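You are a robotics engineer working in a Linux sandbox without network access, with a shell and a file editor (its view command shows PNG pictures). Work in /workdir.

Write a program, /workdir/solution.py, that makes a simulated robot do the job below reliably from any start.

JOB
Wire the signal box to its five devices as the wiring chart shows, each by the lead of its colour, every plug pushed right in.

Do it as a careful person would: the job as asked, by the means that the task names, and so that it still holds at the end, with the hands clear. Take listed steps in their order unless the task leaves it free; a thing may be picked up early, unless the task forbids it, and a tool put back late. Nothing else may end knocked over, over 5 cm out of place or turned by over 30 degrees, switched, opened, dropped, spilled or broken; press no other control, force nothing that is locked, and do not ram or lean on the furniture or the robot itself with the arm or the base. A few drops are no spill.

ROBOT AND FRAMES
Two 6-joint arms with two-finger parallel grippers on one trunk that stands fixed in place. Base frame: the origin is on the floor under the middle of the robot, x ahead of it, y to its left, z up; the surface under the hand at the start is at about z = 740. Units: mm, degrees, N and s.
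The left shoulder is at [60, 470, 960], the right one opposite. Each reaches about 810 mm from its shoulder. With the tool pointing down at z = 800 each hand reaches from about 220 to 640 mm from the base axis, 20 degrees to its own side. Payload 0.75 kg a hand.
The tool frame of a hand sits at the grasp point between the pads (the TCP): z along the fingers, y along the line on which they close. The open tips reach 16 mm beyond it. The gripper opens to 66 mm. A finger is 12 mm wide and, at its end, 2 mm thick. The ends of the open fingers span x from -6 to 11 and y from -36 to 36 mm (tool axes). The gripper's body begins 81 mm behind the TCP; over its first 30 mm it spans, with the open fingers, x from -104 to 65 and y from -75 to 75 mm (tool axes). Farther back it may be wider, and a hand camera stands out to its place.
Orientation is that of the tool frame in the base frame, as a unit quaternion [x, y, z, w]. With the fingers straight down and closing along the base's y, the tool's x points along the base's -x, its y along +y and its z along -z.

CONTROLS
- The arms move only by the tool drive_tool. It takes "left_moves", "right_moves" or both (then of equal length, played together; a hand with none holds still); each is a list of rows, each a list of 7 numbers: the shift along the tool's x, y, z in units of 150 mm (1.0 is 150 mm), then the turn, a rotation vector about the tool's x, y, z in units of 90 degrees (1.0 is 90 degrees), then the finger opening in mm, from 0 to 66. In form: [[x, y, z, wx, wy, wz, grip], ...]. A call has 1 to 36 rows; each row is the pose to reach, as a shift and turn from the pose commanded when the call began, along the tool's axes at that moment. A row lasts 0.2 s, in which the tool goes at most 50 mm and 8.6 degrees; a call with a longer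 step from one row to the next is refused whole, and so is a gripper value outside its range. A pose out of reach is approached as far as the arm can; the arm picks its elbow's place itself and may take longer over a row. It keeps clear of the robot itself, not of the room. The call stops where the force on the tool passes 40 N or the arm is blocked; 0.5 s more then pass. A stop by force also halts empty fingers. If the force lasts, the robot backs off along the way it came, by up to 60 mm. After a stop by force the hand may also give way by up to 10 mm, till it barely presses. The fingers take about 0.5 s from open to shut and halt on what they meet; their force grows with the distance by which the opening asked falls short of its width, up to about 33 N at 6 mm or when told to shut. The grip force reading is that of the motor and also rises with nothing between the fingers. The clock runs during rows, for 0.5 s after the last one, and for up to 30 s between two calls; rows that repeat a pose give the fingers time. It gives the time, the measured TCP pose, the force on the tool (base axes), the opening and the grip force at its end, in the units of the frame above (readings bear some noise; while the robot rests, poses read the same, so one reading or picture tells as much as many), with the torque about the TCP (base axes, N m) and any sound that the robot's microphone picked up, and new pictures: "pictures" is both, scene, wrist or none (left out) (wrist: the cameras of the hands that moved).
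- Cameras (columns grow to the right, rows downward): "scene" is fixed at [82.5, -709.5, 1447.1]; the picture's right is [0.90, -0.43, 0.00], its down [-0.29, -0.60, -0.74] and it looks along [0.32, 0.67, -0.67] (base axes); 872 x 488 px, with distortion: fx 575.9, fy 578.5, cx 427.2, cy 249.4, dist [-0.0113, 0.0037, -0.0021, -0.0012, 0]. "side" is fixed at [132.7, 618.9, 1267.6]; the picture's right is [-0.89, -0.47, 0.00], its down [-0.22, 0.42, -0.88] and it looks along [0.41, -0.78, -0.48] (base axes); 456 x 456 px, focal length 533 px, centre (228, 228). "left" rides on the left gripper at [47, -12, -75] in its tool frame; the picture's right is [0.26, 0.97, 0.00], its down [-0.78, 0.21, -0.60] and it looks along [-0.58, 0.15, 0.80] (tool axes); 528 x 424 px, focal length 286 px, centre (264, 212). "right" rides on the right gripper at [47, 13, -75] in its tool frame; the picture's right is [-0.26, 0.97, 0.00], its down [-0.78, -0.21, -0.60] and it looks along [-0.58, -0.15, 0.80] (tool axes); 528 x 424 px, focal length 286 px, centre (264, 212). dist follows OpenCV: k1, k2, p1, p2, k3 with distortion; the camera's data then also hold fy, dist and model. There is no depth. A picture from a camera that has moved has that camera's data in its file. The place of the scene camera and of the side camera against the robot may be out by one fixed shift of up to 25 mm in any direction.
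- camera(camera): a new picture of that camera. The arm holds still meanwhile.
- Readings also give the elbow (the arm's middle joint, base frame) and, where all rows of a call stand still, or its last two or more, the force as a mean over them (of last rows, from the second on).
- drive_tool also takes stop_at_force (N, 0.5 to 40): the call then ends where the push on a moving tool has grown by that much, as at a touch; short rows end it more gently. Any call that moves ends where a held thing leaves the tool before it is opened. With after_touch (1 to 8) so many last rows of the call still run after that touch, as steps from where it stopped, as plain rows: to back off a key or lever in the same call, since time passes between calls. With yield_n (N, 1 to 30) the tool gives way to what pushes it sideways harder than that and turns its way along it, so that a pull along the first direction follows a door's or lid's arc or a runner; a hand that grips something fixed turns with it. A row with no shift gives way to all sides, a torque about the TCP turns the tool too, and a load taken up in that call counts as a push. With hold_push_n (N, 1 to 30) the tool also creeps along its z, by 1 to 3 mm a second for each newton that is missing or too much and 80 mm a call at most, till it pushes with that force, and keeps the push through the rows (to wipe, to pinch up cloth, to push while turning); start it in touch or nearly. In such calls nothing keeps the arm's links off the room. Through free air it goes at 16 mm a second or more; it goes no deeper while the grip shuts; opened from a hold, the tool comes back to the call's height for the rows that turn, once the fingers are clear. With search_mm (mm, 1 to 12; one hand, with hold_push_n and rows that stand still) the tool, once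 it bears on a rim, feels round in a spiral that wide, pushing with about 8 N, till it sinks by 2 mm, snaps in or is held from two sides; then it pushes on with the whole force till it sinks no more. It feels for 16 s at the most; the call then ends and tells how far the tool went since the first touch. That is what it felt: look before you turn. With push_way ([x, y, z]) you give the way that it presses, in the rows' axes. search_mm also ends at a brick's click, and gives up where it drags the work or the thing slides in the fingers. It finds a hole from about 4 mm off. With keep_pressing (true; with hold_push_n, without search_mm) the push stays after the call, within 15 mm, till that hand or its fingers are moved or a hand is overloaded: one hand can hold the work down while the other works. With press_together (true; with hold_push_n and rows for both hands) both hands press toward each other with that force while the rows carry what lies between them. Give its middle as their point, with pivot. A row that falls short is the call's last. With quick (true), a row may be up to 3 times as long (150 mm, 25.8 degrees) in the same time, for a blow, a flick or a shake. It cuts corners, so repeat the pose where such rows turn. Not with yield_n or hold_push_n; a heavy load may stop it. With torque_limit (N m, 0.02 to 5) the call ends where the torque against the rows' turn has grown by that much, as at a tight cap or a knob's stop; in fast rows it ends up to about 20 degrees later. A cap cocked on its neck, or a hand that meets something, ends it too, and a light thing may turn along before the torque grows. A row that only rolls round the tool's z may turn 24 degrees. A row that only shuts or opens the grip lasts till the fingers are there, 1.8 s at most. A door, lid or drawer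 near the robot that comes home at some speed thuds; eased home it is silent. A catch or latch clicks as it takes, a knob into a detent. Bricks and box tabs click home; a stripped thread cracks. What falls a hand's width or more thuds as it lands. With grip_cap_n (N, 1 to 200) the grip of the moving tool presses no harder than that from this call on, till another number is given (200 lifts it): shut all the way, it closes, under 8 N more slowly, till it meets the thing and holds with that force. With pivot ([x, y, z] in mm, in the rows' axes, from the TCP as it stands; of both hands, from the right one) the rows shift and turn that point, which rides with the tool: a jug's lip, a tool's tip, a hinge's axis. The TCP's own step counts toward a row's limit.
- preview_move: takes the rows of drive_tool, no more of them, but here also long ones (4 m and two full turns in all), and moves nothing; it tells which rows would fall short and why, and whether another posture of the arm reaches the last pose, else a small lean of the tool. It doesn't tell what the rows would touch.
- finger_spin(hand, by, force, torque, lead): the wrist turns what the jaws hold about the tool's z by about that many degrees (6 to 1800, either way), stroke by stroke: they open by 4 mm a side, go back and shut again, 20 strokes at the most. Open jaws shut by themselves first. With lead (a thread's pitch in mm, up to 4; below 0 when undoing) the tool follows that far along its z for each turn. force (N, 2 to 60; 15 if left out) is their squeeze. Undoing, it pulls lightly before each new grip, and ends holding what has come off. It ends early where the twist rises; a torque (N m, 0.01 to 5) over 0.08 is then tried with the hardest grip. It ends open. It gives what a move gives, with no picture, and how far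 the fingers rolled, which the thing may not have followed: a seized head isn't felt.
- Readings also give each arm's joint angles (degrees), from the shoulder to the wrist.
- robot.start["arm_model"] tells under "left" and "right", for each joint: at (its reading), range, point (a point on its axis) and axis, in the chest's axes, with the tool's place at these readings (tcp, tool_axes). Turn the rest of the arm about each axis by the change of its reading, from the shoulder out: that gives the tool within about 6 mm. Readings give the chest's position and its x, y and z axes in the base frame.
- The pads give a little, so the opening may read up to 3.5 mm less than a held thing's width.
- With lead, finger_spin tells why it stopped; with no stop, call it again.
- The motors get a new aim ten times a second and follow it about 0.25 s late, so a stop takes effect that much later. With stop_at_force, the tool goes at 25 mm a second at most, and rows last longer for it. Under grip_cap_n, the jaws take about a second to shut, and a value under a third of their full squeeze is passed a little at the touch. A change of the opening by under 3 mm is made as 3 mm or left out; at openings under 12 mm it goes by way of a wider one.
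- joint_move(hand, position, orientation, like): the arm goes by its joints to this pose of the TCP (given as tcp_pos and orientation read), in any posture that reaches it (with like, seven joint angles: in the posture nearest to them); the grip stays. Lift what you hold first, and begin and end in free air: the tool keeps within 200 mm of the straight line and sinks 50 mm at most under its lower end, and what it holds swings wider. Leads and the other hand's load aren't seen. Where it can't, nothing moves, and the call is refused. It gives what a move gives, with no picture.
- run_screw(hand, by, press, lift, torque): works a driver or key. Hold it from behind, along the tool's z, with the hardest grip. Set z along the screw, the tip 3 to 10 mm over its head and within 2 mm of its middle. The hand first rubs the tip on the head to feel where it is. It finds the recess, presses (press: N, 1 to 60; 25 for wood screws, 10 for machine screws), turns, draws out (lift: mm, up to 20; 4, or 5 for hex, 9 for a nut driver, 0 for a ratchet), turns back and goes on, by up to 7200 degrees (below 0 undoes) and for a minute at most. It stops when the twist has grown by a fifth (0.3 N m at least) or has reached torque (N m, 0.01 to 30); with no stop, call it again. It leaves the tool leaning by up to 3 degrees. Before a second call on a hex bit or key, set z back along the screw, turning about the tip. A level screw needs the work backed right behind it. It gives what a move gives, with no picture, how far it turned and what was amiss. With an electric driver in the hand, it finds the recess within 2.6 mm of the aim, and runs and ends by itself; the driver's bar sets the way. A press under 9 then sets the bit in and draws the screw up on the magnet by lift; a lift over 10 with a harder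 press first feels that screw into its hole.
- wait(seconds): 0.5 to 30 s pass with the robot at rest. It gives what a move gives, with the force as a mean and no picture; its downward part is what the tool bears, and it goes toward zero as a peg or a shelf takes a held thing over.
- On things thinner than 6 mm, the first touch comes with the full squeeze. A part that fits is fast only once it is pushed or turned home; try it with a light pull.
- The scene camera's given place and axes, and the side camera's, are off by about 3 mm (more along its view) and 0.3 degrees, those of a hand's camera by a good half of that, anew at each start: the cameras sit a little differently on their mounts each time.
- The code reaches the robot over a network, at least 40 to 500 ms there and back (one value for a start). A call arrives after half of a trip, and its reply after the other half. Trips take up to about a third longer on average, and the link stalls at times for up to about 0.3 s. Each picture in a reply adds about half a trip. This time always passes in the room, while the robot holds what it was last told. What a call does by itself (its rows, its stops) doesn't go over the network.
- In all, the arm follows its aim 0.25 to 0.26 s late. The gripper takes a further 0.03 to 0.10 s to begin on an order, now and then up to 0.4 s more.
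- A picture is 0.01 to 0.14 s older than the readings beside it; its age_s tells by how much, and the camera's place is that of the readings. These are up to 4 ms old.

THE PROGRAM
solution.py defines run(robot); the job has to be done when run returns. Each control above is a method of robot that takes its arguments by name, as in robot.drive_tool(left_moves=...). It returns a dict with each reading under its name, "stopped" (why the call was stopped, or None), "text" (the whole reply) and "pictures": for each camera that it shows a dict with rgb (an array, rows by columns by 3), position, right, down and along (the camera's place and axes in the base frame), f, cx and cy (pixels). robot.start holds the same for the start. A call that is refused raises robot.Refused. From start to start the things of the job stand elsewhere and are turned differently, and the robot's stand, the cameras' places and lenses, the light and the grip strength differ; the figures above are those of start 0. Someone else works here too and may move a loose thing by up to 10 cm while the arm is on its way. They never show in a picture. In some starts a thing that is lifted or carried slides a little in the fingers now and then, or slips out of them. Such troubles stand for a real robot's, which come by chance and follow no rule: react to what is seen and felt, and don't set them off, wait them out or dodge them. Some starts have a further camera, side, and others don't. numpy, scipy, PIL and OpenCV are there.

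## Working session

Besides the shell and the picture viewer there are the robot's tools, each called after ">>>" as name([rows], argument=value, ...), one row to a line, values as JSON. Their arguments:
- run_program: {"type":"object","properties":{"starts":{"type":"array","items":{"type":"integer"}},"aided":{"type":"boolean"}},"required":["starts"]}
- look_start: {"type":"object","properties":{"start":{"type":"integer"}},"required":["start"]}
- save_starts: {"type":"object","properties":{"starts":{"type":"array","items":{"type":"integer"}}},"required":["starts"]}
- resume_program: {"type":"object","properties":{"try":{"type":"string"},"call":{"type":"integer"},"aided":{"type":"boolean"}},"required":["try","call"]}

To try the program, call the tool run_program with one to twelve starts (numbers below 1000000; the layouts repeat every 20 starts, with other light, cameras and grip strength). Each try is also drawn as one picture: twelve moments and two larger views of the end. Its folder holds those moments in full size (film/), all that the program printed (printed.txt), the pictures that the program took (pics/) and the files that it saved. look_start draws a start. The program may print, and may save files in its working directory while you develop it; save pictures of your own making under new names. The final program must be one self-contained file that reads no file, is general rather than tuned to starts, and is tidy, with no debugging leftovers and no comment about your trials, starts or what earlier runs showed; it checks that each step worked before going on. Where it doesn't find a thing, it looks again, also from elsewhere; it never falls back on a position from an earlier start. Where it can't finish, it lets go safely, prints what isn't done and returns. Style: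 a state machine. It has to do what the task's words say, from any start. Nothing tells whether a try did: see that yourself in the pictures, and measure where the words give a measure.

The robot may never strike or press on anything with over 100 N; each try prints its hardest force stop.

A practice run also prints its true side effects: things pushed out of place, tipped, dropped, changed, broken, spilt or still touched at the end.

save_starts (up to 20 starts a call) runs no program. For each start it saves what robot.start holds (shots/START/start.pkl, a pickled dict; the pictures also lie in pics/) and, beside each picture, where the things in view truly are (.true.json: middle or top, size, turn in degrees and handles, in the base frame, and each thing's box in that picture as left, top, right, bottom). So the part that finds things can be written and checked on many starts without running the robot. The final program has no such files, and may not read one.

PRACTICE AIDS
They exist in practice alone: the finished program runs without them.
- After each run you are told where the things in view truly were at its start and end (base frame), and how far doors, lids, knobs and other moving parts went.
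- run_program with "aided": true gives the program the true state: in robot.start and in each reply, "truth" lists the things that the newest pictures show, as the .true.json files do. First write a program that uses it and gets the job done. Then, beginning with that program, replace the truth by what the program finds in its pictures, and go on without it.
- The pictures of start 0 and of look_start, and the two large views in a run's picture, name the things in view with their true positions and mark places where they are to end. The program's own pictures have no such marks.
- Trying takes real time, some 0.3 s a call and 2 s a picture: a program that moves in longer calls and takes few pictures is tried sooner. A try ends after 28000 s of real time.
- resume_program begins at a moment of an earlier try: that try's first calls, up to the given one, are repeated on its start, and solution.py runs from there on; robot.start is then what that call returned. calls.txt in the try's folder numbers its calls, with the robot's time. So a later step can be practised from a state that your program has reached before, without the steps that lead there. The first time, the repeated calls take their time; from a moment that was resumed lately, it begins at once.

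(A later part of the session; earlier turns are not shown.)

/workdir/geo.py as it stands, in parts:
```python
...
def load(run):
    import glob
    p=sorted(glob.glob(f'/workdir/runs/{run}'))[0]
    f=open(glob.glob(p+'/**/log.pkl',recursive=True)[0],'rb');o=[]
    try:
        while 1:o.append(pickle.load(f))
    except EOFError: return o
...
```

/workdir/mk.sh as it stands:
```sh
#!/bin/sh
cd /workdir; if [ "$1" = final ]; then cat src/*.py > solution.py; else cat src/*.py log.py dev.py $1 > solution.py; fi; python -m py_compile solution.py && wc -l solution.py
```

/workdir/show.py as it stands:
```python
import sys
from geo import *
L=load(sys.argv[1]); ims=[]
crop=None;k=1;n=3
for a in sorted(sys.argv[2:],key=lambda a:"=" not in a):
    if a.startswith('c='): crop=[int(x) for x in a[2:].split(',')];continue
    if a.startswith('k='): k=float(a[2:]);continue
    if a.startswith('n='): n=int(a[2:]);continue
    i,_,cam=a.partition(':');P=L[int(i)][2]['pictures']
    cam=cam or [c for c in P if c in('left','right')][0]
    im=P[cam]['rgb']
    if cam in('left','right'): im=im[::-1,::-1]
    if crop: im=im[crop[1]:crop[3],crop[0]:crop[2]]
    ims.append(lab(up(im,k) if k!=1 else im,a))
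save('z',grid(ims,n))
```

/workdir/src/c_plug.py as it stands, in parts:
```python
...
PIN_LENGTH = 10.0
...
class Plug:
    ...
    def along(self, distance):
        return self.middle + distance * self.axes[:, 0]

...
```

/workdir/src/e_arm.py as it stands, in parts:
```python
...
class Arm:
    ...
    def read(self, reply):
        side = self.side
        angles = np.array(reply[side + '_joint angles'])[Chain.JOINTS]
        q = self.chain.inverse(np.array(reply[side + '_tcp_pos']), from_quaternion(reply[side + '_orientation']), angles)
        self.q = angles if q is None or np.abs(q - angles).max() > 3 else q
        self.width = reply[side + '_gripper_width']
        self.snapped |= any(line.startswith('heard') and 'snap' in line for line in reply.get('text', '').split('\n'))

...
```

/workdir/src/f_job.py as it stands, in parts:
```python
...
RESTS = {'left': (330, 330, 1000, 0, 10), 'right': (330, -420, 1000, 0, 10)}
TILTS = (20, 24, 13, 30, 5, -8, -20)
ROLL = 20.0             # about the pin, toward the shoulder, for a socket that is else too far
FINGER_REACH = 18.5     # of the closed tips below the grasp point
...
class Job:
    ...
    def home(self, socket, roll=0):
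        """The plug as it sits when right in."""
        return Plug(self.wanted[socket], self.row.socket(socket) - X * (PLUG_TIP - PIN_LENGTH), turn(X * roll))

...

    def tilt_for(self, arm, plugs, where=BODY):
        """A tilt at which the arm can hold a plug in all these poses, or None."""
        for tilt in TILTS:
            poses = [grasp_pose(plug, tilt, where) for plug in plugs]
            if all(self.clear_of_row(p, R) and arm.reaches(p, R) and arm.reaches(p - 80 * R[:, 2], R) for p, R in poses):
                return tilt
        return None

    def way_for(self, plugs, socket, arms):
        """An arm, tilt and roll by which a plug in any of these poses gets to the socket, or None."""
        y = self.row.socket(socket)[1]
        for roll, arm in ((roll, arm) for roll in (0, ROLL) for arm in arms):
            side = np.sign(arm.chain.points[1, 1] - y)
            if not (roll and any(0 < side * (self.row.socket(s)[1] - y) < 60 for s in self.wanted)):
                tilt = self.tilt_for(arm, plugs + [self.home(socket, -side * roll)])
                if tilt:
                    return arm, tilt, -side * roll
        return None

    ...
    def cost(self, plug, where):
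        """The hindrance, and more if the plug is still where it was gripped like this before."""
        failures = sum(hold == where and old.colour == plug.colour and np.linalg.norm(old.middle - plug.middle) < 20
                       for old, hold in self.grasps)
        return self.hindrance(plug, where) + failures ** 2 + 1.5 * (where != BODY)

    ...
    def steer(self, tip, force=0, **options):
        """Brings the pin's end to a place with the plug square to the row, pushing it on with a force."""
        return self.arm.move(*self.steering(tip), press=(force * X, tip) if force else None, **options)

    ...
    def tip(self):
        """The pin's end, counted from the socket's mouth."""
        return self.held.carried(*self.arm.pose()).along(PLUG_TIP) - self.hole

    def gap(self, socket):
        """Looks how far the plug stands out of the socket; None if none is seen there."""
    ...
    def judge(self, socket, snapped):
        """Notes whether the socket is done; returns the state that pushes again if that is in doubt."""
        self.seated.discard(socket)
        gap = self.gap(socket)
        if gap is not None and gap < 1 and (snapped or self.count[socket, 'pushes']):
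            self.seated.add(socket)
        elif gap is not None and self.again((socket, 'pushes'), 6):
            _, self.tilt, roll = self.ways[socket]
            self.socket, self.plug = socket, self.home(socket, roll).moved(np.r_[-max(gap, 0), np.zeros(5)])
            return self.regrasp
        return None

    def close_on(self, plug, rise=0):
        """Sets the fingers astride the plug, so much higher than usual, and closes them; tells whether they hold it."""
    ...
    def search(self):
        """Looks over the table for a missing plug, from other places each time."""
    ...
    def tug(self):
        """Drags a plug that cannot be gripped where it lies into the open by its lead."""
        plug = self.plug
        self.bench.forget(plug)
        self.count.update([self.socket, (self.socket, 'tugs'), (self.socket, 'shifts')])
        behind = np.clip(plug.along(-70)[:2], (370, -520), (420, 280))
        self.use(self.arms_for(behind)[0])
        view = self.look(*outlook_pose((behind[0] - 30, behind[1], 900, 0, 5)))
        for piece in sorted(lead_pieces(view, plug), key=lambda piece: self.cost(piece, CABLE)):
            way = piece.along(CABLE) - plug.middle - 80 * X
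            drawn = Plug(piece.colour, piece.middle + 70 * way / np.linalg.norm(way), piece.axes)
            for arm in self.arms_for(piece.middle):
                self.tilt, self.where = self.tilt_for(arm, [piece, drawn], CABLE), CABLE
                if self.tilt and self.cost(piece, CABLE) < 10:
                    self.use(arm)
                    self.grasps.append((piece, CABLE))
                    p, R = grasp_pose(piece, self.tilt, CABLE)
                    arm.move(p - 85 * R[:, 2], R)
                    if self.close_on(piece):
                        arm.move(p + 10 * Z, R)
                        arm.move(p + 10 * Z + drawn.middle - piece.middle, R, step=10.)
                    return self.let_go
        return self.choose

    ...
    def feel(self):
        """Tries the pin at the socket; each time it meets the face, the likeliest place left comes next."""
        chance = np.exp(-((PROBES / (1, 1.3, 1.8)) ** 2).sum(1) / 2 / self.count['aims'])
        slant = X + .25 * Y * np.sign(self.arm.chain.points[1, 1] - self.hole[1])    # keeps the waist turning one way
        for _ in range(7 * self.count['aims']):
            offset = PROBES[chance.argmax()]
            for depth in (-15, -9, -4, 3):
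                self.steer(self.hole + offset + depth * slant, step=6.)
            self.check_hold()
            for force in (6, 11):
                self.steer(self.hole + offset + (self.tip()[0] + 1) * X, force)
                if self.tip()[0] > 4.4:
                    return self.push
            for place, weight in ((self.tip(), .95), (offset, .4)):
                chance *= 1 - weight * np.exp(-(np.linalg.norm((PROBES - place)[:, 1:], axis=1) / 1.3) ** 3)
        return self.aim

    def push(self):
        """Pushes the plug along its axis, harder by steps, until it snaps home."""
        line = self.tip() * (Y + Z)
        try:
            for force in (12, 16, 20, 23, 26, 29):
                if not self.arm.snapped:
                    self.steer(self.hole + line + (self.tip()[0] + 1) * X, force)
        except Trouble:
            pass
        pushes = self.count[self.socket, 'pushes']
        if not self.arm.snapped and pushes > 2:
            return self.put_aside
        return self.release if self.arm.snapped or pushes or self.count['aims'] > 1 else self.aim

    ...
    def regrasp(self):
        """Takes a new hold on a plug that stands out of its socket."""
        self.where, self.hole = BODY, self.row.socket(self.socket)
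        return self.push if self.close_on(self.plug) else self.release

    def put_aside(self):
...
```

```bash
cd /workdir && python - <<'E'
from geo import *
for run,ids,col in (('018_start8',(60,200,400,452,469,473,490,494),'orange'),('018_start19',(68,85),'blue')):
    L=load(run)
    for i in ids: print(run,i,[(x['centre'],x.get('tilt')) for x in L[i][2].get('truth',[]) if x['name']==col+' plug'])
E
python show.py 018_start8 452 469 473 490 n=4 c=130,120,400,424 k=1.5; cat > g1.py <<'E'
"""gap readings against the truth"""
import glob,re,sys,pickle,collections,numpy as np
Y={'DOOR':150,'CHUCK':60,'1':-40,'2':-80,'3':-120,'4':-160,'5':-200,'AIR':-290,'LAMP':-365,'STOP':-440}
C=collections.defaultdict(list)
for d in sorted(sum((glob.glob('runs/%s_*/states.txt'%r) for r in sys.argv[1:]),[])):
    S=open(d).read().split('\n');L=[]
    f=open(d[:-10]+'log.pkl','rb')
    try:
        while 1: L.append(pickle.load(f)[2].get('truth',[]))
    except EOFError: pass
    for k,l in enumerate(S):
        m=re.match(r' +gap (\w+) (-?\d\S*)',l)
        if m:
            i=int(next(x for x in S[k:] if not x.strip().startswith('gap')).split()[0])
            for j in range(i,i-12,-1):
                P=[x['centre'] for x in L[j] if x['name'].endswith('plug') and abs(x['centre'][1]-Y[m.group(1)])<5 and x['centre'][2]>770 and x['centre'][0]>515]
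                if P: C[P[0][0]].append(float(m.group(2)));break
for k in sorted(C): print(k,len(C[k]),np.round(np.percentile(C[k],[0,5,50,95,100]),1))
E
python g1.py 013 014 015 018
```

```text
018_start8 60 [([451.0, -70.0, 748.0], 90), ([483.0, -127.0, 748.0], 90)]
018_start8 200 [([534.0, -200.0, 782.0], 90), ([533.0, -365.0, 782.0], 90)]
018_start8 400 [([531.0, -201.0, 782.0], 89), ([530.0, -363.0, 782.0], 90)]
018_start8 452 [([531.0, -201.0, 782.0], 90), ([530.0, -364.0, 782.0], 90)]
018_start8 469 [([531.0, -200.0, 782.0], 90), ([534.0, -365.0, 782.0], 90)]
018_start8 473 [([531.0, -200.0, 782.0], 90), ([534.0, -365.0, 782.0], 90)]
018_start8 490 [([534.0, -200.0, 782.0], 90), ([534.0, -365.0, 782.0], 90)]
018_start8 494 [([534.0, -200.0, 782.0], 90), ([534.0, -365.0, 782.0], 90)]
018_start19 68 [([533.0, -80.0, 781.0], 92), ([496.0, -275.0, 748.0], 90)]
018_start19 85 [([533.0, -80.0, 782.0], 91), ([497.0, -275.0, 748.0], 90)]
524.0 1 [34.7 34.7 34.7 34.7 34.7]
526.0 2 [7.  7.  7.2 7.5 7.5]
527.0 5 [2.8 3.1 4.7 6.8 7.2]
528.0 3 [3.  3.1 4.1 5.4 5.5]
529.0 4 [3.9 3.9 4.2 4.6 4.6]
530.0 5 [2.  2.3 3.3 3.4 3.4]
531.0 1 [1.4 1.4 1.4 1.4 1.4]
532.0 46 [-1.2 -1.  -0.1  1.1  1.8]
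533.0 421 [-2.9 -2.  -1.1  0.   1. ]
534.0 38 [-2.1 -1.4 -1.1 -0.6 -0.4]
```

View /workdir/v/z.png

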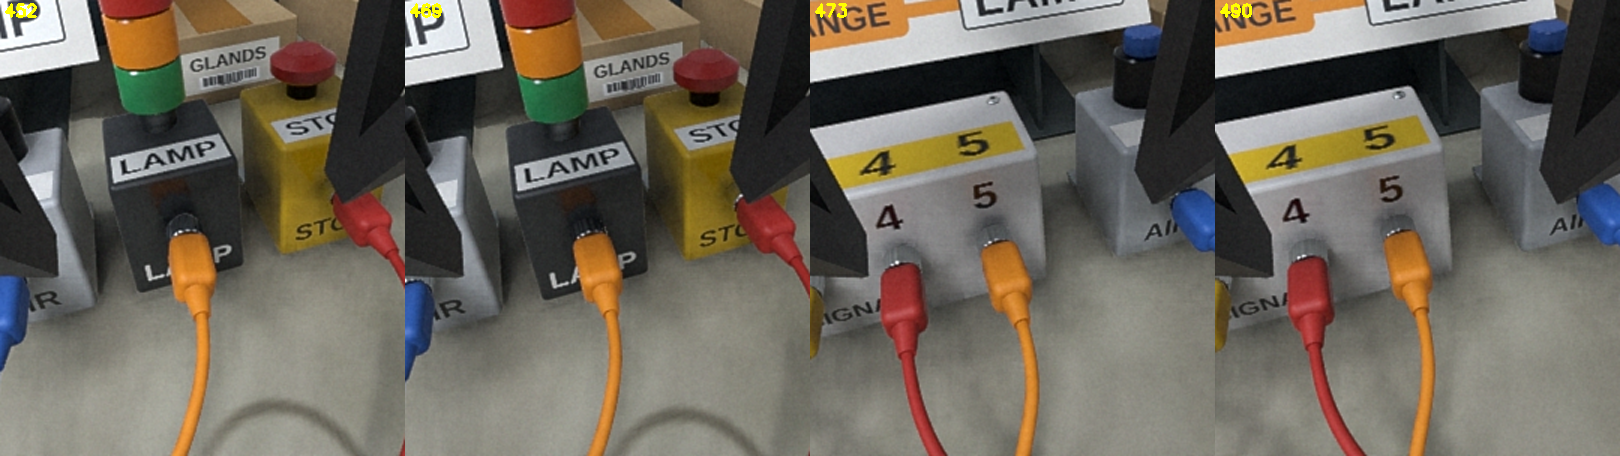

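```bash
cd /workdir && cat > g2.py <<'E'
"""true depth after release, and at the end"""
import glob,re,sys,pickle,collections,numpy as np
Y={'DOOR':150,'CHUCK':60,'1':-40,'2':-80,'3':-120,'4':-160,'5':-200,'AIR':-290,'LAMP':-365,'STOP':-440}
C=collections.Counter();N=collections.defaultdict(collections.Counter)
for d in sorted(sum((glob.glob('runs/%s_*/states.txt'%r) for r in sys.argv[1:]),[])):
    S=open(d).read().split('\n');L=[]
    f=open(d[:-10]+'log.pkl','rb')
    try:
        while 1: L.append(pickle.load(f)[2].get('truth',[]))
    except EOFError: pass
    def x(j,s):
        P=[x['centre'][0] for x in L[j] if x['name'].endswith('plug') and abs(x['centre'][1]-Y[s])<5 and x['centre'][2]>770 and x['centre'][0]>515]
        return P[0] if P else None
    last={}
    for k,l in enumerate(S):
        m=re.match(r' +gap (\w+) (-?\d\S*)',l)
        if m and 'release' in S[k+1] and '> choose' in S[k+1]:
            i=int(S[k+1].split()[0]);s=m.group(1);last[s]=x(i,s)
            N[int(re.search(r'(\d+)c',S[k-1]).group(1)),'snap True' in S[k-1]][last[s]]+=1
    for s in last:
        e=next((x(j,s) for j in range(len(L)-1,0,-1) if x(j,s)),None);C[last[s],e]+=1
print(sorted(C.items(),key=str));print({k:dict(v) for k,v in sorted(N.items())})
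E
python g2.py 013 014 015 018; python - <<'E'
import pickle,glob,numpy as np,collections
# force reading and tip advance at the snap
for d in sorted(glob.glob('/workdir/runs/018*/trace.pkl'))[:3]:
    T=pickle.load(open(d,'rb'))
    print([(round(float(np.linalg.norm(t['press']))),int(t['F'][0]),round(float(t['tip'][0]-T[i-1]['tip'][0]),1)) for i,t in enumerate(T) if t['snap'] and not T[i-1]['snap'] and t['press'] is not None])
E
```

```text
[((530.0, 530.0), 1), ((532.0, 532.0), 16), ((533.0, 527.0), 1), ((533.0, 532.0), 5), ((533.0, 533.0), 192), ((534.0, 533.0), 8), ((534.0, 534.0), 12)]
{(1, True): {532.0: 3, 533.0: 2}, (2, True): {533.0: 97, 534.0: 12, 532.0: 15}, (3, True): {533.0: 72, 534.0: 6, 532.0: 1}, (4, False): {530.0: 1}, (4, True): {533.0: 15}, (5, True): {533.0: 9}, (6, False): {533.0: 5, None: 1, 534.0: 3}, (6, True): {533.0: 2}}
[(20, -25, 3.8), (20, -23, 4.0), (23, -11, 3.1), (20, -32, 2.2), (20, 1, 3.7), (20, -18, 4.1), (16, -15, 3.2), (20, -23, 3.8), (16, -19, 4.1), (16, -15, 3.3)]
[(16, -16, 4.1), (16, -16, 4.2), (16, -21, 3.6), (20, -29, 2.7), (20, -22, 4.0), (16, -16, 4.3), (16, -8, 4.6), (20, -24, 4.4), (20, -23, 3.7), (16, -16, 3.9)]
[(16, -20, 4.1), (16, -18, 3.3), (20, -28, 1.9), (20, -27, 2.4), (20, -24, 4.2), (16, -15, 3.2), (16, -18, 4.0), (23, -26, 4.2), (16, -17, 4.3)]
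```

```bash
cd /workdir && python - <<'E'
s=open('src/f_job.py').read()
def rep(a,b):
    global s
    assert s.count(a)==1,a
    s=s.replace(a,b)
rep('''            for force in (6, 11):
                self.steer(self.hole + offset + (self.tip()[0] + 1) * X, force)
                if self.tip()[0] > 4.4:
                    return self.push
''','''            for force in (6, 11, 12, 13, 14):
                depth = self.tip()[0]
                self.steer(self.hole + offset + (depth + 1) * X, force)
                if self.tip()[0] > 4.4:
                    return self.push
                if force > 6 and self.tip()[0] < depth + .35:
                    break
''')
rep('''        """Pushes the plug along its axis, harder by steps, until it snaps home."""
''','''        """Pushes the plug along its axis, harder by steps, until it snaps in, and then firmly home."""
''')
rep('''                if not self.arm.snapped:
                    self.steer(self.hole + line + (self.tip()[0] + 1) * X, force)
        except''','''                if not self.arm.snapped:
                    self.steer(self.hole + line + (self.tip()[0] + 1) * X, force)
            if self.arm.snapped:
                self.steer(self.hole + line + (self.tip()[0] + .5) * X, 19)
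        except''')
rep('''        gap = self.gap(socket)
        if gap is not None and gap < 1 and (snapped or self.count[socket, 'pushes']):
''','''        gap = self.gap(socket)
        if gap is not None and (gap < 1 if self.count[socket, 'pushes'] else gap < .2 and snapped):
''')
rep('''        return self.push if self.close_on(self.plug) else self.release
''','''        if not self.close_on(self.plug):
            return self.release
        self.arm.snapped = self.count[self.socket, 'pushes'] == 1 and self.tip()[0] > PIN_LENGTH - 2
        return self.push
''')
rep('''    def tilt_for(self, arm, plugs, where=BODY):
        """A tilt at which the arm can hold a plug in all these poses, or None."""
        for tilt in TILTS:
''','''    def tilt_for(self, arm, plugs, where=BODY, tilts=TILTS):
        """A tilt at which the arm can hold a plug in all these poses, or None."""
        for tilt in tilts:
''')
rep("self.tilt_for(arm, plugs + [self.home(socket, -side * roll)])","self.tilt_for(arm, plugs + [self.home(socket, -side * roll)], tilts=AIMING_TILTS)")
rep("TILTS = (20, 24, 13, 30, 5, -8, -20)\n","AIMING_TILTS = (20, 24, 13)     # at which the hand's camera sees both the held plug and its socket\nTILTS = AIMING_TILTS + (30, 5, -8, -20)\n")
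rep("if self.tilt and self.cost(piece, CABLE) < 10:","if self.tilt and self.cost(piece, CABLE) < 10 and drawn.along(CABLE)[0] > 230:")
open('src/f_job.py','w').write(s)
E
./mk.sh; cp -r src old/src_ctx6a
```

```text
1474 solution.py
```

>>> run_program(starts=[20,21,22,23,24,25,27,29,31,32], aided=true)

```text
start 20: the program ran to its end; ended at 830 s after 465 calls; force stops 0; side effects: none; picture: runs/019_start20/film.png
truly, at the start (base frame, mm): green lead middle [378.0, 210.0, 743.0]; green plug middle [511.0, 233.0, 748.0], turned -94.0 degrees; green plug middle [506.0, 168.0, 748.0], turned -94.0 degrees; yellow lead middle [345.0, 32.0, 743.0]; yellow plug middle [479.0, 43.0, 748.0], turned -100.0 degrees; yellow plug middle [468.0, -22.0, 748.0], turned -100.0 degrees; blue lead middle [311.0, -230.0, 746.0]; blue plug middle [444.0, -255.0, 748.0], turned -113.0 degrees; blue plug middle [416.0, -314.0, 748.0], turned -113.0 degrees; orange lead middle [316.0, -207.0, 744.0]; orange plug middle [421.0, -122.0, 748.0], turned -65.0 degrees; orange plug middle [449.0, -186.0, 748.0], turned -64.0 degrees; red lead middle [367.0, -372.0, 743.0]; red plug middle [500.0, -392.0, 748.0], turned -113.0 degrees; red plug middle [475.0, -453.0, 748.0], turned -113.0 degrees
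truly, at the end (base frame, mm): green lead middle [406.0, 12.0, 762.0]; green plug middle [533.0, 60.0, 782.0], turned -90.0 degrees; green plug middle [533.0, -40.0, 782.0], turned -90.0 degrees; yellow lead middle [425.0, 14.0, 760.0]; yellow plug middle [533.0, 150.0, 782.0], turned -90.0 degrees; yellow plug middle [533.0, -120.0, 782.0], turned -89.0 degrees; blue lead middle [414.0, -185.0, 762.0]; blue plug middle [533.0, -80.0, 782.0], turned -90.0 degrees; blue plug middle [533.0, -290.0, 782.0], turned -90.0 degrees; orange lead middle [410.0, -277.0, 759.0]; orange plug middle [533.0, -200.0, 782.0], turned -90.0 degrees; orange plug middle [533.0, -365.0, 782.0], turned -90.0 degrees; red lead middle [425.0, -300.0, 767.0]; red plug middle [533.0, -160.0, 782.0], turned -89.0 degrees; red plug middle [533.0, -440.0, 782.0], turned -90.0 degrees
END 10 466 calls

start 21: the simulator could not run this start; take another

start 22: the program ran to its end; ended at 992 s after 483 calls; force stops 2, the hardest at 41 N; side effects: none; picture: runs/019_start22/film.png
truly, at the start (base frame, mm): green lead middle [290.0, 190.0, 743.0]; green plug middle [422.0, 167.0, 748.0], turned -114.0 degrees; green plug middle [396.0, 107.0, 748.0], turned -114.0 degrees; yellow lead middle [351.0, 26.0, 743.0]; yellow plug middle [476.0, 75.0, 748.0], turned -83.0 degrees; yellow plug middle [484.0, 9.0, 748.0], turned -83.0 degrees; blue lead middle [360.0, -271.0, 744.0]; blue plug middle [490.0, -245.0, 748.0], turned -93.0 degrees; blue plug middle [491.0, -302.0, 748.0], turned -90.0 degrees; orange lead middle [352.0, -210.0, 744.0]; orange plug middle [462.0, -132.0, 748.0], turned -68.0 degrees; orange plug middle [484.0, -192.0, 748.0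], turned -69.0 degrees; red lead middle [370.0, -457.0, 743.0]; red plug middle [498.0, -417.0, 748.0], turned -87.0 degrees; red plug middle [502.0, -483.0, 748.0], turned -87.0 degrees; wiring chart middle [762.0, -119.0, 908.0], turned -92.0 degrees
truly, at the end (base frame, mm): green lead middle [406.0, 8.0, 762.0]; green plug middle [533.0, 60.0, 782.0], turned -90.0 degrees; green plug middle [533.0, -40.0, 782.0], turned -90.0 degrees; yellow lead middle [425.0, 15.0, 761.0]; yellow plug middle [533.0, 150.0, 782.0], turned -90.0 degrees; yellow plug middle [533.0, -120.0, 782.0], turned -90.0 degrees; blue lead middle [433.0, -199.0, 770.0]; blue plug middle [533.0, -290.0, 782.0], turned -91.0 degrees; blue plug middle [533.0, -81.0, 782.0], turned -88.0 degrees; orange lead middle [443.0, -260.0, 777.0]; orange plug middle [533.0, -200.0, 782.0], turned -92.0 degrees; orange plug middle [533.0, -365.0, 782.0], turned -25.0 degrees; red lead middle [425.0, -295.0, 765.0]; red plug middle [533.0, -160.0, 782.0], turned -89.0 degrees; red plug middle [533.0, -440.0, 782.0], turned -91.0 degrees
END 10 484 calls

start 23: the simulator could not run this start; take another

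start 24: the program ran to its end; ended at 701 s after 364 calls; force stops 0; side effects: none; picture: runs/019_start24/film.png
truly, at the start (base frame, mm): green lead middle [332.0, 94.0, 743.0]; green plug middle [430.0, 192.0, 748.0], turned -58.0 degrees; green plug middle [457.0, 131.0, 748.0], turned -58.0 degrees; yellow lead middle [290.0, -20.0, 743.0]; yellow plug middle [421.0, 18.0, 748.0], turned -83.0 degrees; yellow plug middle [417.0, -24.0, 748.0], turned -82.0 degrees; blue lead middle [284.0, -265.0, 743.0]; blue plug middle [393.0, -186.0, 748.0], turned -68.0 degrees; blue plug middle [418.0, -247.0, 748.0], turned -68.0 degrees; orange lead middle [332.0, -133.0, 743.0]; orange plug middle [455.0, -113.0, 748.0], turned -83.0 degrees; orange plug middle [462.0, -178.0, 748.0], turned -84.0 degrees; red lead middle [359.0, -400.0, 743.0]; red plug middle [483.0, -349.0, 748.0], turned -82.0 degrees; red plug middle [492.0, -414.0, 748.0], turned -82.0 degrees; wiring chart middle [754.0, -142.0, 908.0], turned -95.0 degrees
truly, at the end (base frame, mm): green lead middle [406.0, 11.0, 761.0]; green plug middle [533.0, 60.0, 782.0], turned -90.0 degrees; green plug middle [533.0, -40.0, 782.0], turned -90.0 degrees; yellow lead middle [424.0, 15.0, 764.0]; yellow plug middle [533.0, 150.0, 782.0], turned -90.0 degrees; yellow plug middle [533.0, -120.0, 782.0], turned -90.0 degrees; blue lead middle [414.0, -190.0, 760.0]; blue plug middle [533.0, -80.0, 782.0], turned -91.0 degrees; blue plug middle [533.0, -290.0, 782.0], turned -90.0 degrees; orange lead middle [432.0, -286.0, 774.0]; orange plug middle [533.0, -200.0, 782.0], turned -90.0 degrees; orange plug middle [533.0, -365.0, 782.0], turned -91.0 degrees; red lead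 middle [426.0, -299.0, 762.0]; red plug middle [533.0, -160.0, 782.0], turned -90.0 degrees; red plug middle [533.0, -440.0, 782.0], turned -90.0 degrees
END 10 365 calls

start 25: the program did not end by itself; ended at 378 s after 199 calls; force stops 0; side effects: wr orange plug b is still touched; picture: runs/019_start25/film.png
truly, at the start (base frame, mm): green lead middle [277.0, 116.0, 743.0]; green plug middle [410.0, 143.0, 748.0], turned -94.0 degrees; green plug middle [404.0, 77.0, 748.0], turned -95.0 degrees; yellow lead middle [360.0, 77.0, 744.0]; yellow plug middle [490.0, 45.0, 748.0], turned -119.0 degrees; yellow plug middle [459.0, -13.0, 748.0], turned -119.0 degrees; blue lead middle [269.0, -227.0, 743.0]; blue plug middle [395.0, -180.0, 748.0], turned -85.0 degrees; blue plug middle [403.0, -245.0, 748.0], turned -83.0 degrees; orange lead middle [369.0, -161.0, 743.0]; orange plug middle [461.0, -143.0, 748.0], turned -55.0 degrees; orange plug middle [499.0, -197.0, 748.0], turned -56.0 degrees; red lead middle [316.0, -391.0, 743.0]; red plug middle [431.0, -320.0, 748.0], turned -73.0 degrees; red plug middle [451.0, -383.0, 748.0], turned -73.0 degrees; wiring chart middle [752.0, -105.0, 908.0], turned -86.0 degrees
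truly, at the end (base frame, mm): green lead middle [276.0, 116.0, 743.0]; green plug middle [410.0, 143.0, 748.0], turned -94.0 degrees; green plug middle [404.0, 76.0, 748.0], turned -95.0 degrees; yellow lead middle [371.0, 107.0, 755.0]; yellow plug middle [533.0, 150.0, 782.0], turned -90.0 degrees; yellow plug middle [415.0, -46.0, 748.0], turned -139.0 degrees; blue lead middle [414.0, -185.0, 760.0]; blue plug middle [533.0, -80.0, 782.0], turned -90.0 degrees; blue plug middle [533.0, -290.0, 782.0], turned -90.0 degrees; orange lead middle [365.0, -145.0, 769.0]; orange plug middle [453.0, -100.0, 748.0], turned -41.0 degrees; orange plug middle [483.0, -213.0, 819.0], turned -90.0 degrees; red lead middle [427.0, -299.0, 763.0]; red plug middle [533.0, -160.0, 782.0], turned -90.0 degrees; red plug middle [534.0, -440.0, 782.0], turned -90.0 degrees; wiring chart middle [752.0, -105.0, 908.0], turned -86.0 degrees

start 27: the program ran to its end; ended at 631 s after 306 calls; force stops 0; side effects: none; picture: runs/019_start27/film.png
truly, at the start (base frame, mm): green lead middle [364.0, 86.0, 743.0]; green plug middle [459.0, 184.0, 748.0], turned -58.0 degrees; green plug middle [491.0, 126.0, 748.0], turned -57.0 degrees; yellow lead middle [323.0, -9.0, 743.0]; yellow plug middle [454.0, 21.0, 748.0], turned -88.0 degrees; yellow plug middle [452.0, -28.0, 748.0], turned -88.0 degrees; blue lead middle [338.0, -248.0, 743.0]; blue plug middle [469.0, -231.0, 748.0], turned -98.0 degrees; blue plug middle [466.0, -297.0, 748.0], turned -96.0 degrees; orange lead middle [315.0, -89.0, 743.0]; orange plug middle [448.0, -72.0, 748.0], turned -97.0 degrees; orange plug middle [440.0, -138.0, 748.0], turned -97.0 degrees; red lead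 middle [304.0, -369.0, 743.0]; red plug middle [438.0, -361.0, 748.0], turned -102.0 degrees; red plug middle [426.0, -426.0, 748.0], turned -102.0 degrees
truly, at the end (base frame, mm): green lead middle [406.0, 9.0, 762.0]; green plug middle [533.0, 60.0, 782.0], turned -90.0 degrees; green plug middle [533.0, -40.0, 782.0], turned -91.0 degrees; yellow lead middle [425.0, 14.0, 762.0]; yellow plug middle [533.0, 150.0, 782.0], turned -90.0 degrees; yellow plug middle [534.0, -120.0, 782.0], turned -90.0 degrees; blue lead middle [414.0, -186.0, 760.0]; blue plug middle [534.0, -80.0, 782.0], turned -90.0 degrees; blue plug middle [533.0, -289.0, 782.0], turned -91.0 degrees; orange lead middle [409.0, -282.0, 761.0]; orange plug middle [534.0, -200.0, 782.0], turned -90.0 degrees; orange plug middle [534.0, -365.0, 782.0], turned -91.0 degrees; red lead middle [427.0, -299.0, 761.0]; red plug middle [533.0, -160.0, 782.0], turned -90.0 degrees; red plug middle [534.0, -440.0, 782.0], turned -90.0 degrees
END 10 307 calls

start 29: the program ran to its end; ended at 669 s after 360 calls; force stops 1, the hardest at 40 N; side effects: none; picture: runs/019_start29/film.png
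truly, at the start (base frame, mm): green lead middle [344.0, 171.0, 743.0]; green plug middle [478.0, 177.0, 748.0], turned -102.0 degrees; green plug middle [465.0, 112.0, 748.0], turned -102.0 degrees; yellow lead middle [277.0, 34.0, 743.0]; yellow plug middle [410.0, 15.0, 748.0], turned -112.0 degrees; yellow plug middle [385.0, -46.0, 748.0], turned -112.0 degrees; blue lead middle [319.0, -295.0, 743.0]; blue plug middle [408.0, -195.0, 748.0], turned -56.0 degrees; blue plug middle [445.0, -249.0, 748.0], turned -56.0 degrees; orange lead middle [387.0, -71.0, 743.0]; orange plug middle [509.0, -6.0, 748.0], turned -103.0 degrees; orange plug middle [494.0, -70.0, 748.0], turned -103.0 degrees; red lead middle [364.0, -408.0, 743.0]; red plug middle [473.0, -330.0, 748.0], turned -69.0 degrees; red plug middle [497.0, -392.0, 748.0], turned -69.0 degrees
truly, at the end (base frame, mm): green lead middle [407.0, 16.0, 759.0]; green plug middle [533.0, 60.0, 781.0], turned -90.0 degrees; green plug middle [533.0, -40.0, 783.0], turned -89.0 degrees; yellow lead middle [424.0, 15.0, 765.0]; yellow plug middle [533.0, 150.0, 782.0], turned -90.0 degrees; yellow plug middle [533.0, -120.0, 783.0], turned -90.0 degrees; blue lead middle [414.0, -188.0, 762.0]; blue plug middle [533.0, -80.0, 783.0], turned -89.0 degrees; blue plug middle [533.0, -290.0, 782.0], turned -90.0 degrees; orange lead middle [420.0, -311.0, 763.0]; orange plug middle [534.0, -200.0, 782.0], turned -90.0 degrees; orange plug middle [533.0, -365.0, 782.0], turned -90.0 degrees; red lead middle [426.0, -299.0, 762.0]; red plug middle [533.0, -160.0, 782.0], turned -89.0 degrees; red plug middle [533.0, -440.0, 783.0], turned -91.0 degrees
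END 10 361 calls

start 31: the program ran to its end; ended at 727 s after 366 calls; force stops 2, the hardest at 40 N; side effects: none; picture: runs/019_start31/film.png
truly, at the start (base frame, mm): green lead middle [288.0, 163.0, 743.0]; green plug middle [420.0, 189.0, 748.0], turned -93.0 degrees; green plug middle [417.0, 123.0, 748.0], turned -93.0 degrees; yellow lead middle [361.0, 0.0, 743.0]; yellow plug middle [489.0, 42.0, 748.0], turned -86.0 degrees; yellow plug middle [493.0, -24.0, 748.0], turned -86.0 degrees; blue lead middle [339.0, -236.0, 743.0]; blue plug middle [471.0, -265.0, 748.0], turned -116.0 degrees; blue plug middle [441.0, -324.0, 748.0], turned -116.0 degrees; orange lead middle [324.0, -111.0, 743.0]; orange plug middle [458.0, -93.0, 748.0], turned -97.0 degrees; orange plug middle [450.0, -159.0, 748.0], turned -97.0 degrees; red lead middle [335.0, -394.0, 743.0]; red plug middle [466.0, -365.0, 748.0], turned -92.0 degrees; red plug middle [464.0, -431.0, 748.0], turned -92.0 degrees
truly, at the end (base frame, mm): green lead middle [406.0, 8.0, 762.0]; green plug middle [533.0, 60.0, 783.0], turned -89.0 degrees; green plug middle [533.0, -40.0, 782.0], turned -90.0 degrees; yellow lead middle [425.0, 15.0, 761.0]; yellow plug middle [533.0, 150.0, 782.0], turned -90.0 degrees; yellow plug middle [533.0, -120.0, 782.0], turned -90.0 degrees; blue lead middle [422.0, -209.0, 764.0]; blue plug middle [533.0, -80.0, 782.0], turned -90.0 degrees; blue plug middle [533.0, -290.0, 782.0], turned -90.0 degrees; orange lead middle [416.0, -256.0, 767.0]; orange plug middle [533.0, -200.0, 782.0], turned -90.0 degrees; orange plug middle [533.0, -365.0, 783.0], turned -90.0 degrees; red lead middle [432.0, -280.0, 767.0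]; red plug middle [533.0, -160.0, 782.0], turned -90.0 degrees; red plug middle [533.0, -440.0, 782.0], turned -91.0 degrees
END 10 367 calls

start 32: the program ran to its end; ended at 715 s after 362 calls; force stops 0; side effects: none; picture: runs/019_start32/film.png
truly, at the start (base frame, mm): green lead middle [376.0, 242.0, 743.0]; green plug middle [504.0, 203.0, 748.0], turned -121.0 degrees; green plug middle [470.0, 147.0, 748.0], turned -121.0 degrees; yellow lead middle [360.0, 32.0, 743.0]; yellow plug middle [492.0, 56.0, 748.0], turned -94.0 degrees; yellow plug middle [488.0, -9.0, 748.0], turned -94.0 degrees; blue lead middle [293.0, -289.0, 743.0]; blue plug middle [400.0, -206.0, 748.0], turned -66.0 degrees; blue plug middle [426.0, -266.0, 748.0], turned -66.0 degrees; orange lead middle [339.0, -153.0, 743.0]; orange plug middle [456.0, -87.0, 748.0], turned -75.0 degrees; orange plug middle [473.0, -151.0, 748.0], turned -75.0 degrees; red lead middle [302.0, -423.0, 743.0]; red plug middle [430.0, -383.0, 748.0], turned -87.0 degrees; red plug middle [434.0, -449.0, 748.0], turned -87.0 degrees
truly, at the end (base frame, mm): green lead middle [406.0, 8.0, 762.0]; green plug middle [533.0, 60.0, 782.0], turned -90.0 degrees; green plug middle [533.0, -40.0, 782.0], turned -90.0 degrees; yellow lead middle [425.0, 13.0, 761.0]; yellow plug middle [533.0, 150.0, 781.0], turned -90.0 degrees; yellow plug middle [533.0, -120.0, 782.0], turned -90.0 degrees; blue lead middle [414.0, -186.0, 759.0]; blue plug middle [533.0, -80.0, 782.0], turned -89.0 degrees; blue plug middle [533.0, -290.0, 782.0], turned -90.0 degrees; orange lead middle [409.0, -283.0, 761.0]; orange plug middle [533.0, -200.0, 782.0], turned -90.0 degrees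; orange plug middle [533.0, -365.0, 782.0], turned -90.0 degrees; red lead middle [426.0, -299.0, 765.0]; red plug middle [533.0, -160.0, 782.0], turned -90.0 degrees; red plug middle [533.0, -440.0, 782.0], turned -90.0 degrees
END 10 363 calls
```

```bash
cd /workdir; ls; ls runs | tail -15; cat runs/019_start25/states.txt | tail -30; tail -5 runs/019_start25/printed.txt; tail -8 runs/019_start25/calls.txt; ls runs/019_start25
```

```text
__pycache__
a1.py
a2.py
a3.pkl
a3.py
a4.py
a5.pkl
a5.py
a6.py
a7.pkl
a7.py
aims.pkl
aims.py
ba0.py
ba1.py
c1.py
c2.py
c3.py
c5.py
c6.py
c7.py
cols.pkl
dev.py
devlib.py
e1.py
e2.py
e3.py
e4.py
e5.py
e6.py
e7.py
ev.py
fe.py
film.py
fitk.py
font.py
g1.py
g2.py
geo.py
h1.py
h2.py
h3.py
h4.py
j1.py
j2.py
j3.py
j4.py
j5.py
j6.py
j7.py
jump.py
l1.py
loc.py
locs.pkl
log.py
mk.sh
odd.py
off.py
old
p1.py
pics
runs
s1.py
s2.py
s3.py
shots
show.py
solution.py
src
start0
t1.py
t2.py
t3.py
t4.py
t5.py
t6.py
t7.py
top.py
tr.py
v
x1.py
x2.py
018_start10
018_start18
018_start19
018_start6
018_start8
019_start20
019_start21
019_start22
019_start23
019_start24
019_start25
019_start27
019_start29
019_start31
019_start32
117 r approach  1c  0.2s > plan  red->STOP [ 450 -383] -46 own 0.97 pinch [ 0  0  0  0]
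117 r plan      0c  0.0s > grasp  tilt 20 where -9.5 roll 0.0
126 r grasp     9c  0.1s > carry  w 14.8
127 r carry     1c  0.0s > aim  
129 r aim       2c  0.7s > feel  hole [ 0.1  0.2] held [-9.9 -0.6 13.8] [ 0.  -2.3 -0.4]
135 r feel      6c  0.0s > push  tip [ 7.  -0.1 -0.4] F [-19.1  -0.5   0.5] snap False
138 r push      3c  0.0s > release  tip [12.3 -0.4 -1. ] F [-36.5   0.1   5.1] snap True
      gap STOP -0.9
142 r release   4c  0.3s > choose  
142 r choose    0c  0.1s > approach  yellow->3 [455 -12] -29 own 0.98 pinch [ 0  0  1  0]
144 l approach  2c  0.5s > plan  yellow->3 [455 -14] -29 own 0.99 pinch [ 0  0  0  0]
144 l plan      0c  0.2s > grasp  tilt 20 where -9.5 spot [410. -40.] -34
153 l grasp     9c  0.0s > lay_down  w 14.8
157 l lay_down  4c  0.0s > let_go  
161 l let_go    4c  0.5s > choose  
161 l choose    0c  0.0s > approach  yellow->DOOR [ 487   44] -29 own 0.98 pinch [ 0  0  3  0]
162 l approach  1c  0.4s > plan  yellow->DOOR [ 487   44] -29 own 0.98 pinch [ 0  0  6  0]
162 l plan      0c  0.0s > grasp  tilt 20 where -9.5 roll -0.0
171 l grasp     9c  0.0s > carry  w 14.8
172 l carry     1c  0.0s > aim  
174 l aim       2c  0.6s > feel  hole [-0.1 -0.2] held [-10.5   0.6  14.9] [-0.  -0.3  0.3]
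179 l feel      5c  0.0s > push  tip [ 4.4  0.1  0.2] F [-10.1   4.4   2.1] snap False
182 l push      3c  0.0s > release  tip [11.   0.8 -0.1] F [-31.8  10.    4.2] snap True
      gap DOOR -1.9
186 l release   4c  0.3s > choose  
186 l choose    0c  0.0s > approach  orange->5 [387 -81] 54 own 0.99 pinch [  0   7   0  47]
188 r approach  2c  0.7s > plan  orange->5 [390 -77] 43 own 0.97 pinch [  0   1   4  74]
188 r plan      0c  0.0s > grasp  tilt 20 where -9.5 roll 0.0
197 r grasp     9c  0.0s > carry  w 15.2
198 r carry     1c  0.0s > aim  
192 367.2 s drive_tool
193 368.5 s drive_tool
194 369.9 s drive_tool
195 371.2 s drive_tool
196 372.3 s drive_tool
197 374.2 s drive_tool
198 376.6 s drive_tool
199 378.1 s drive_tool
calls.txt
film
film.png
log.pkl
pics
printed.txt
solution.py
states.txt
```

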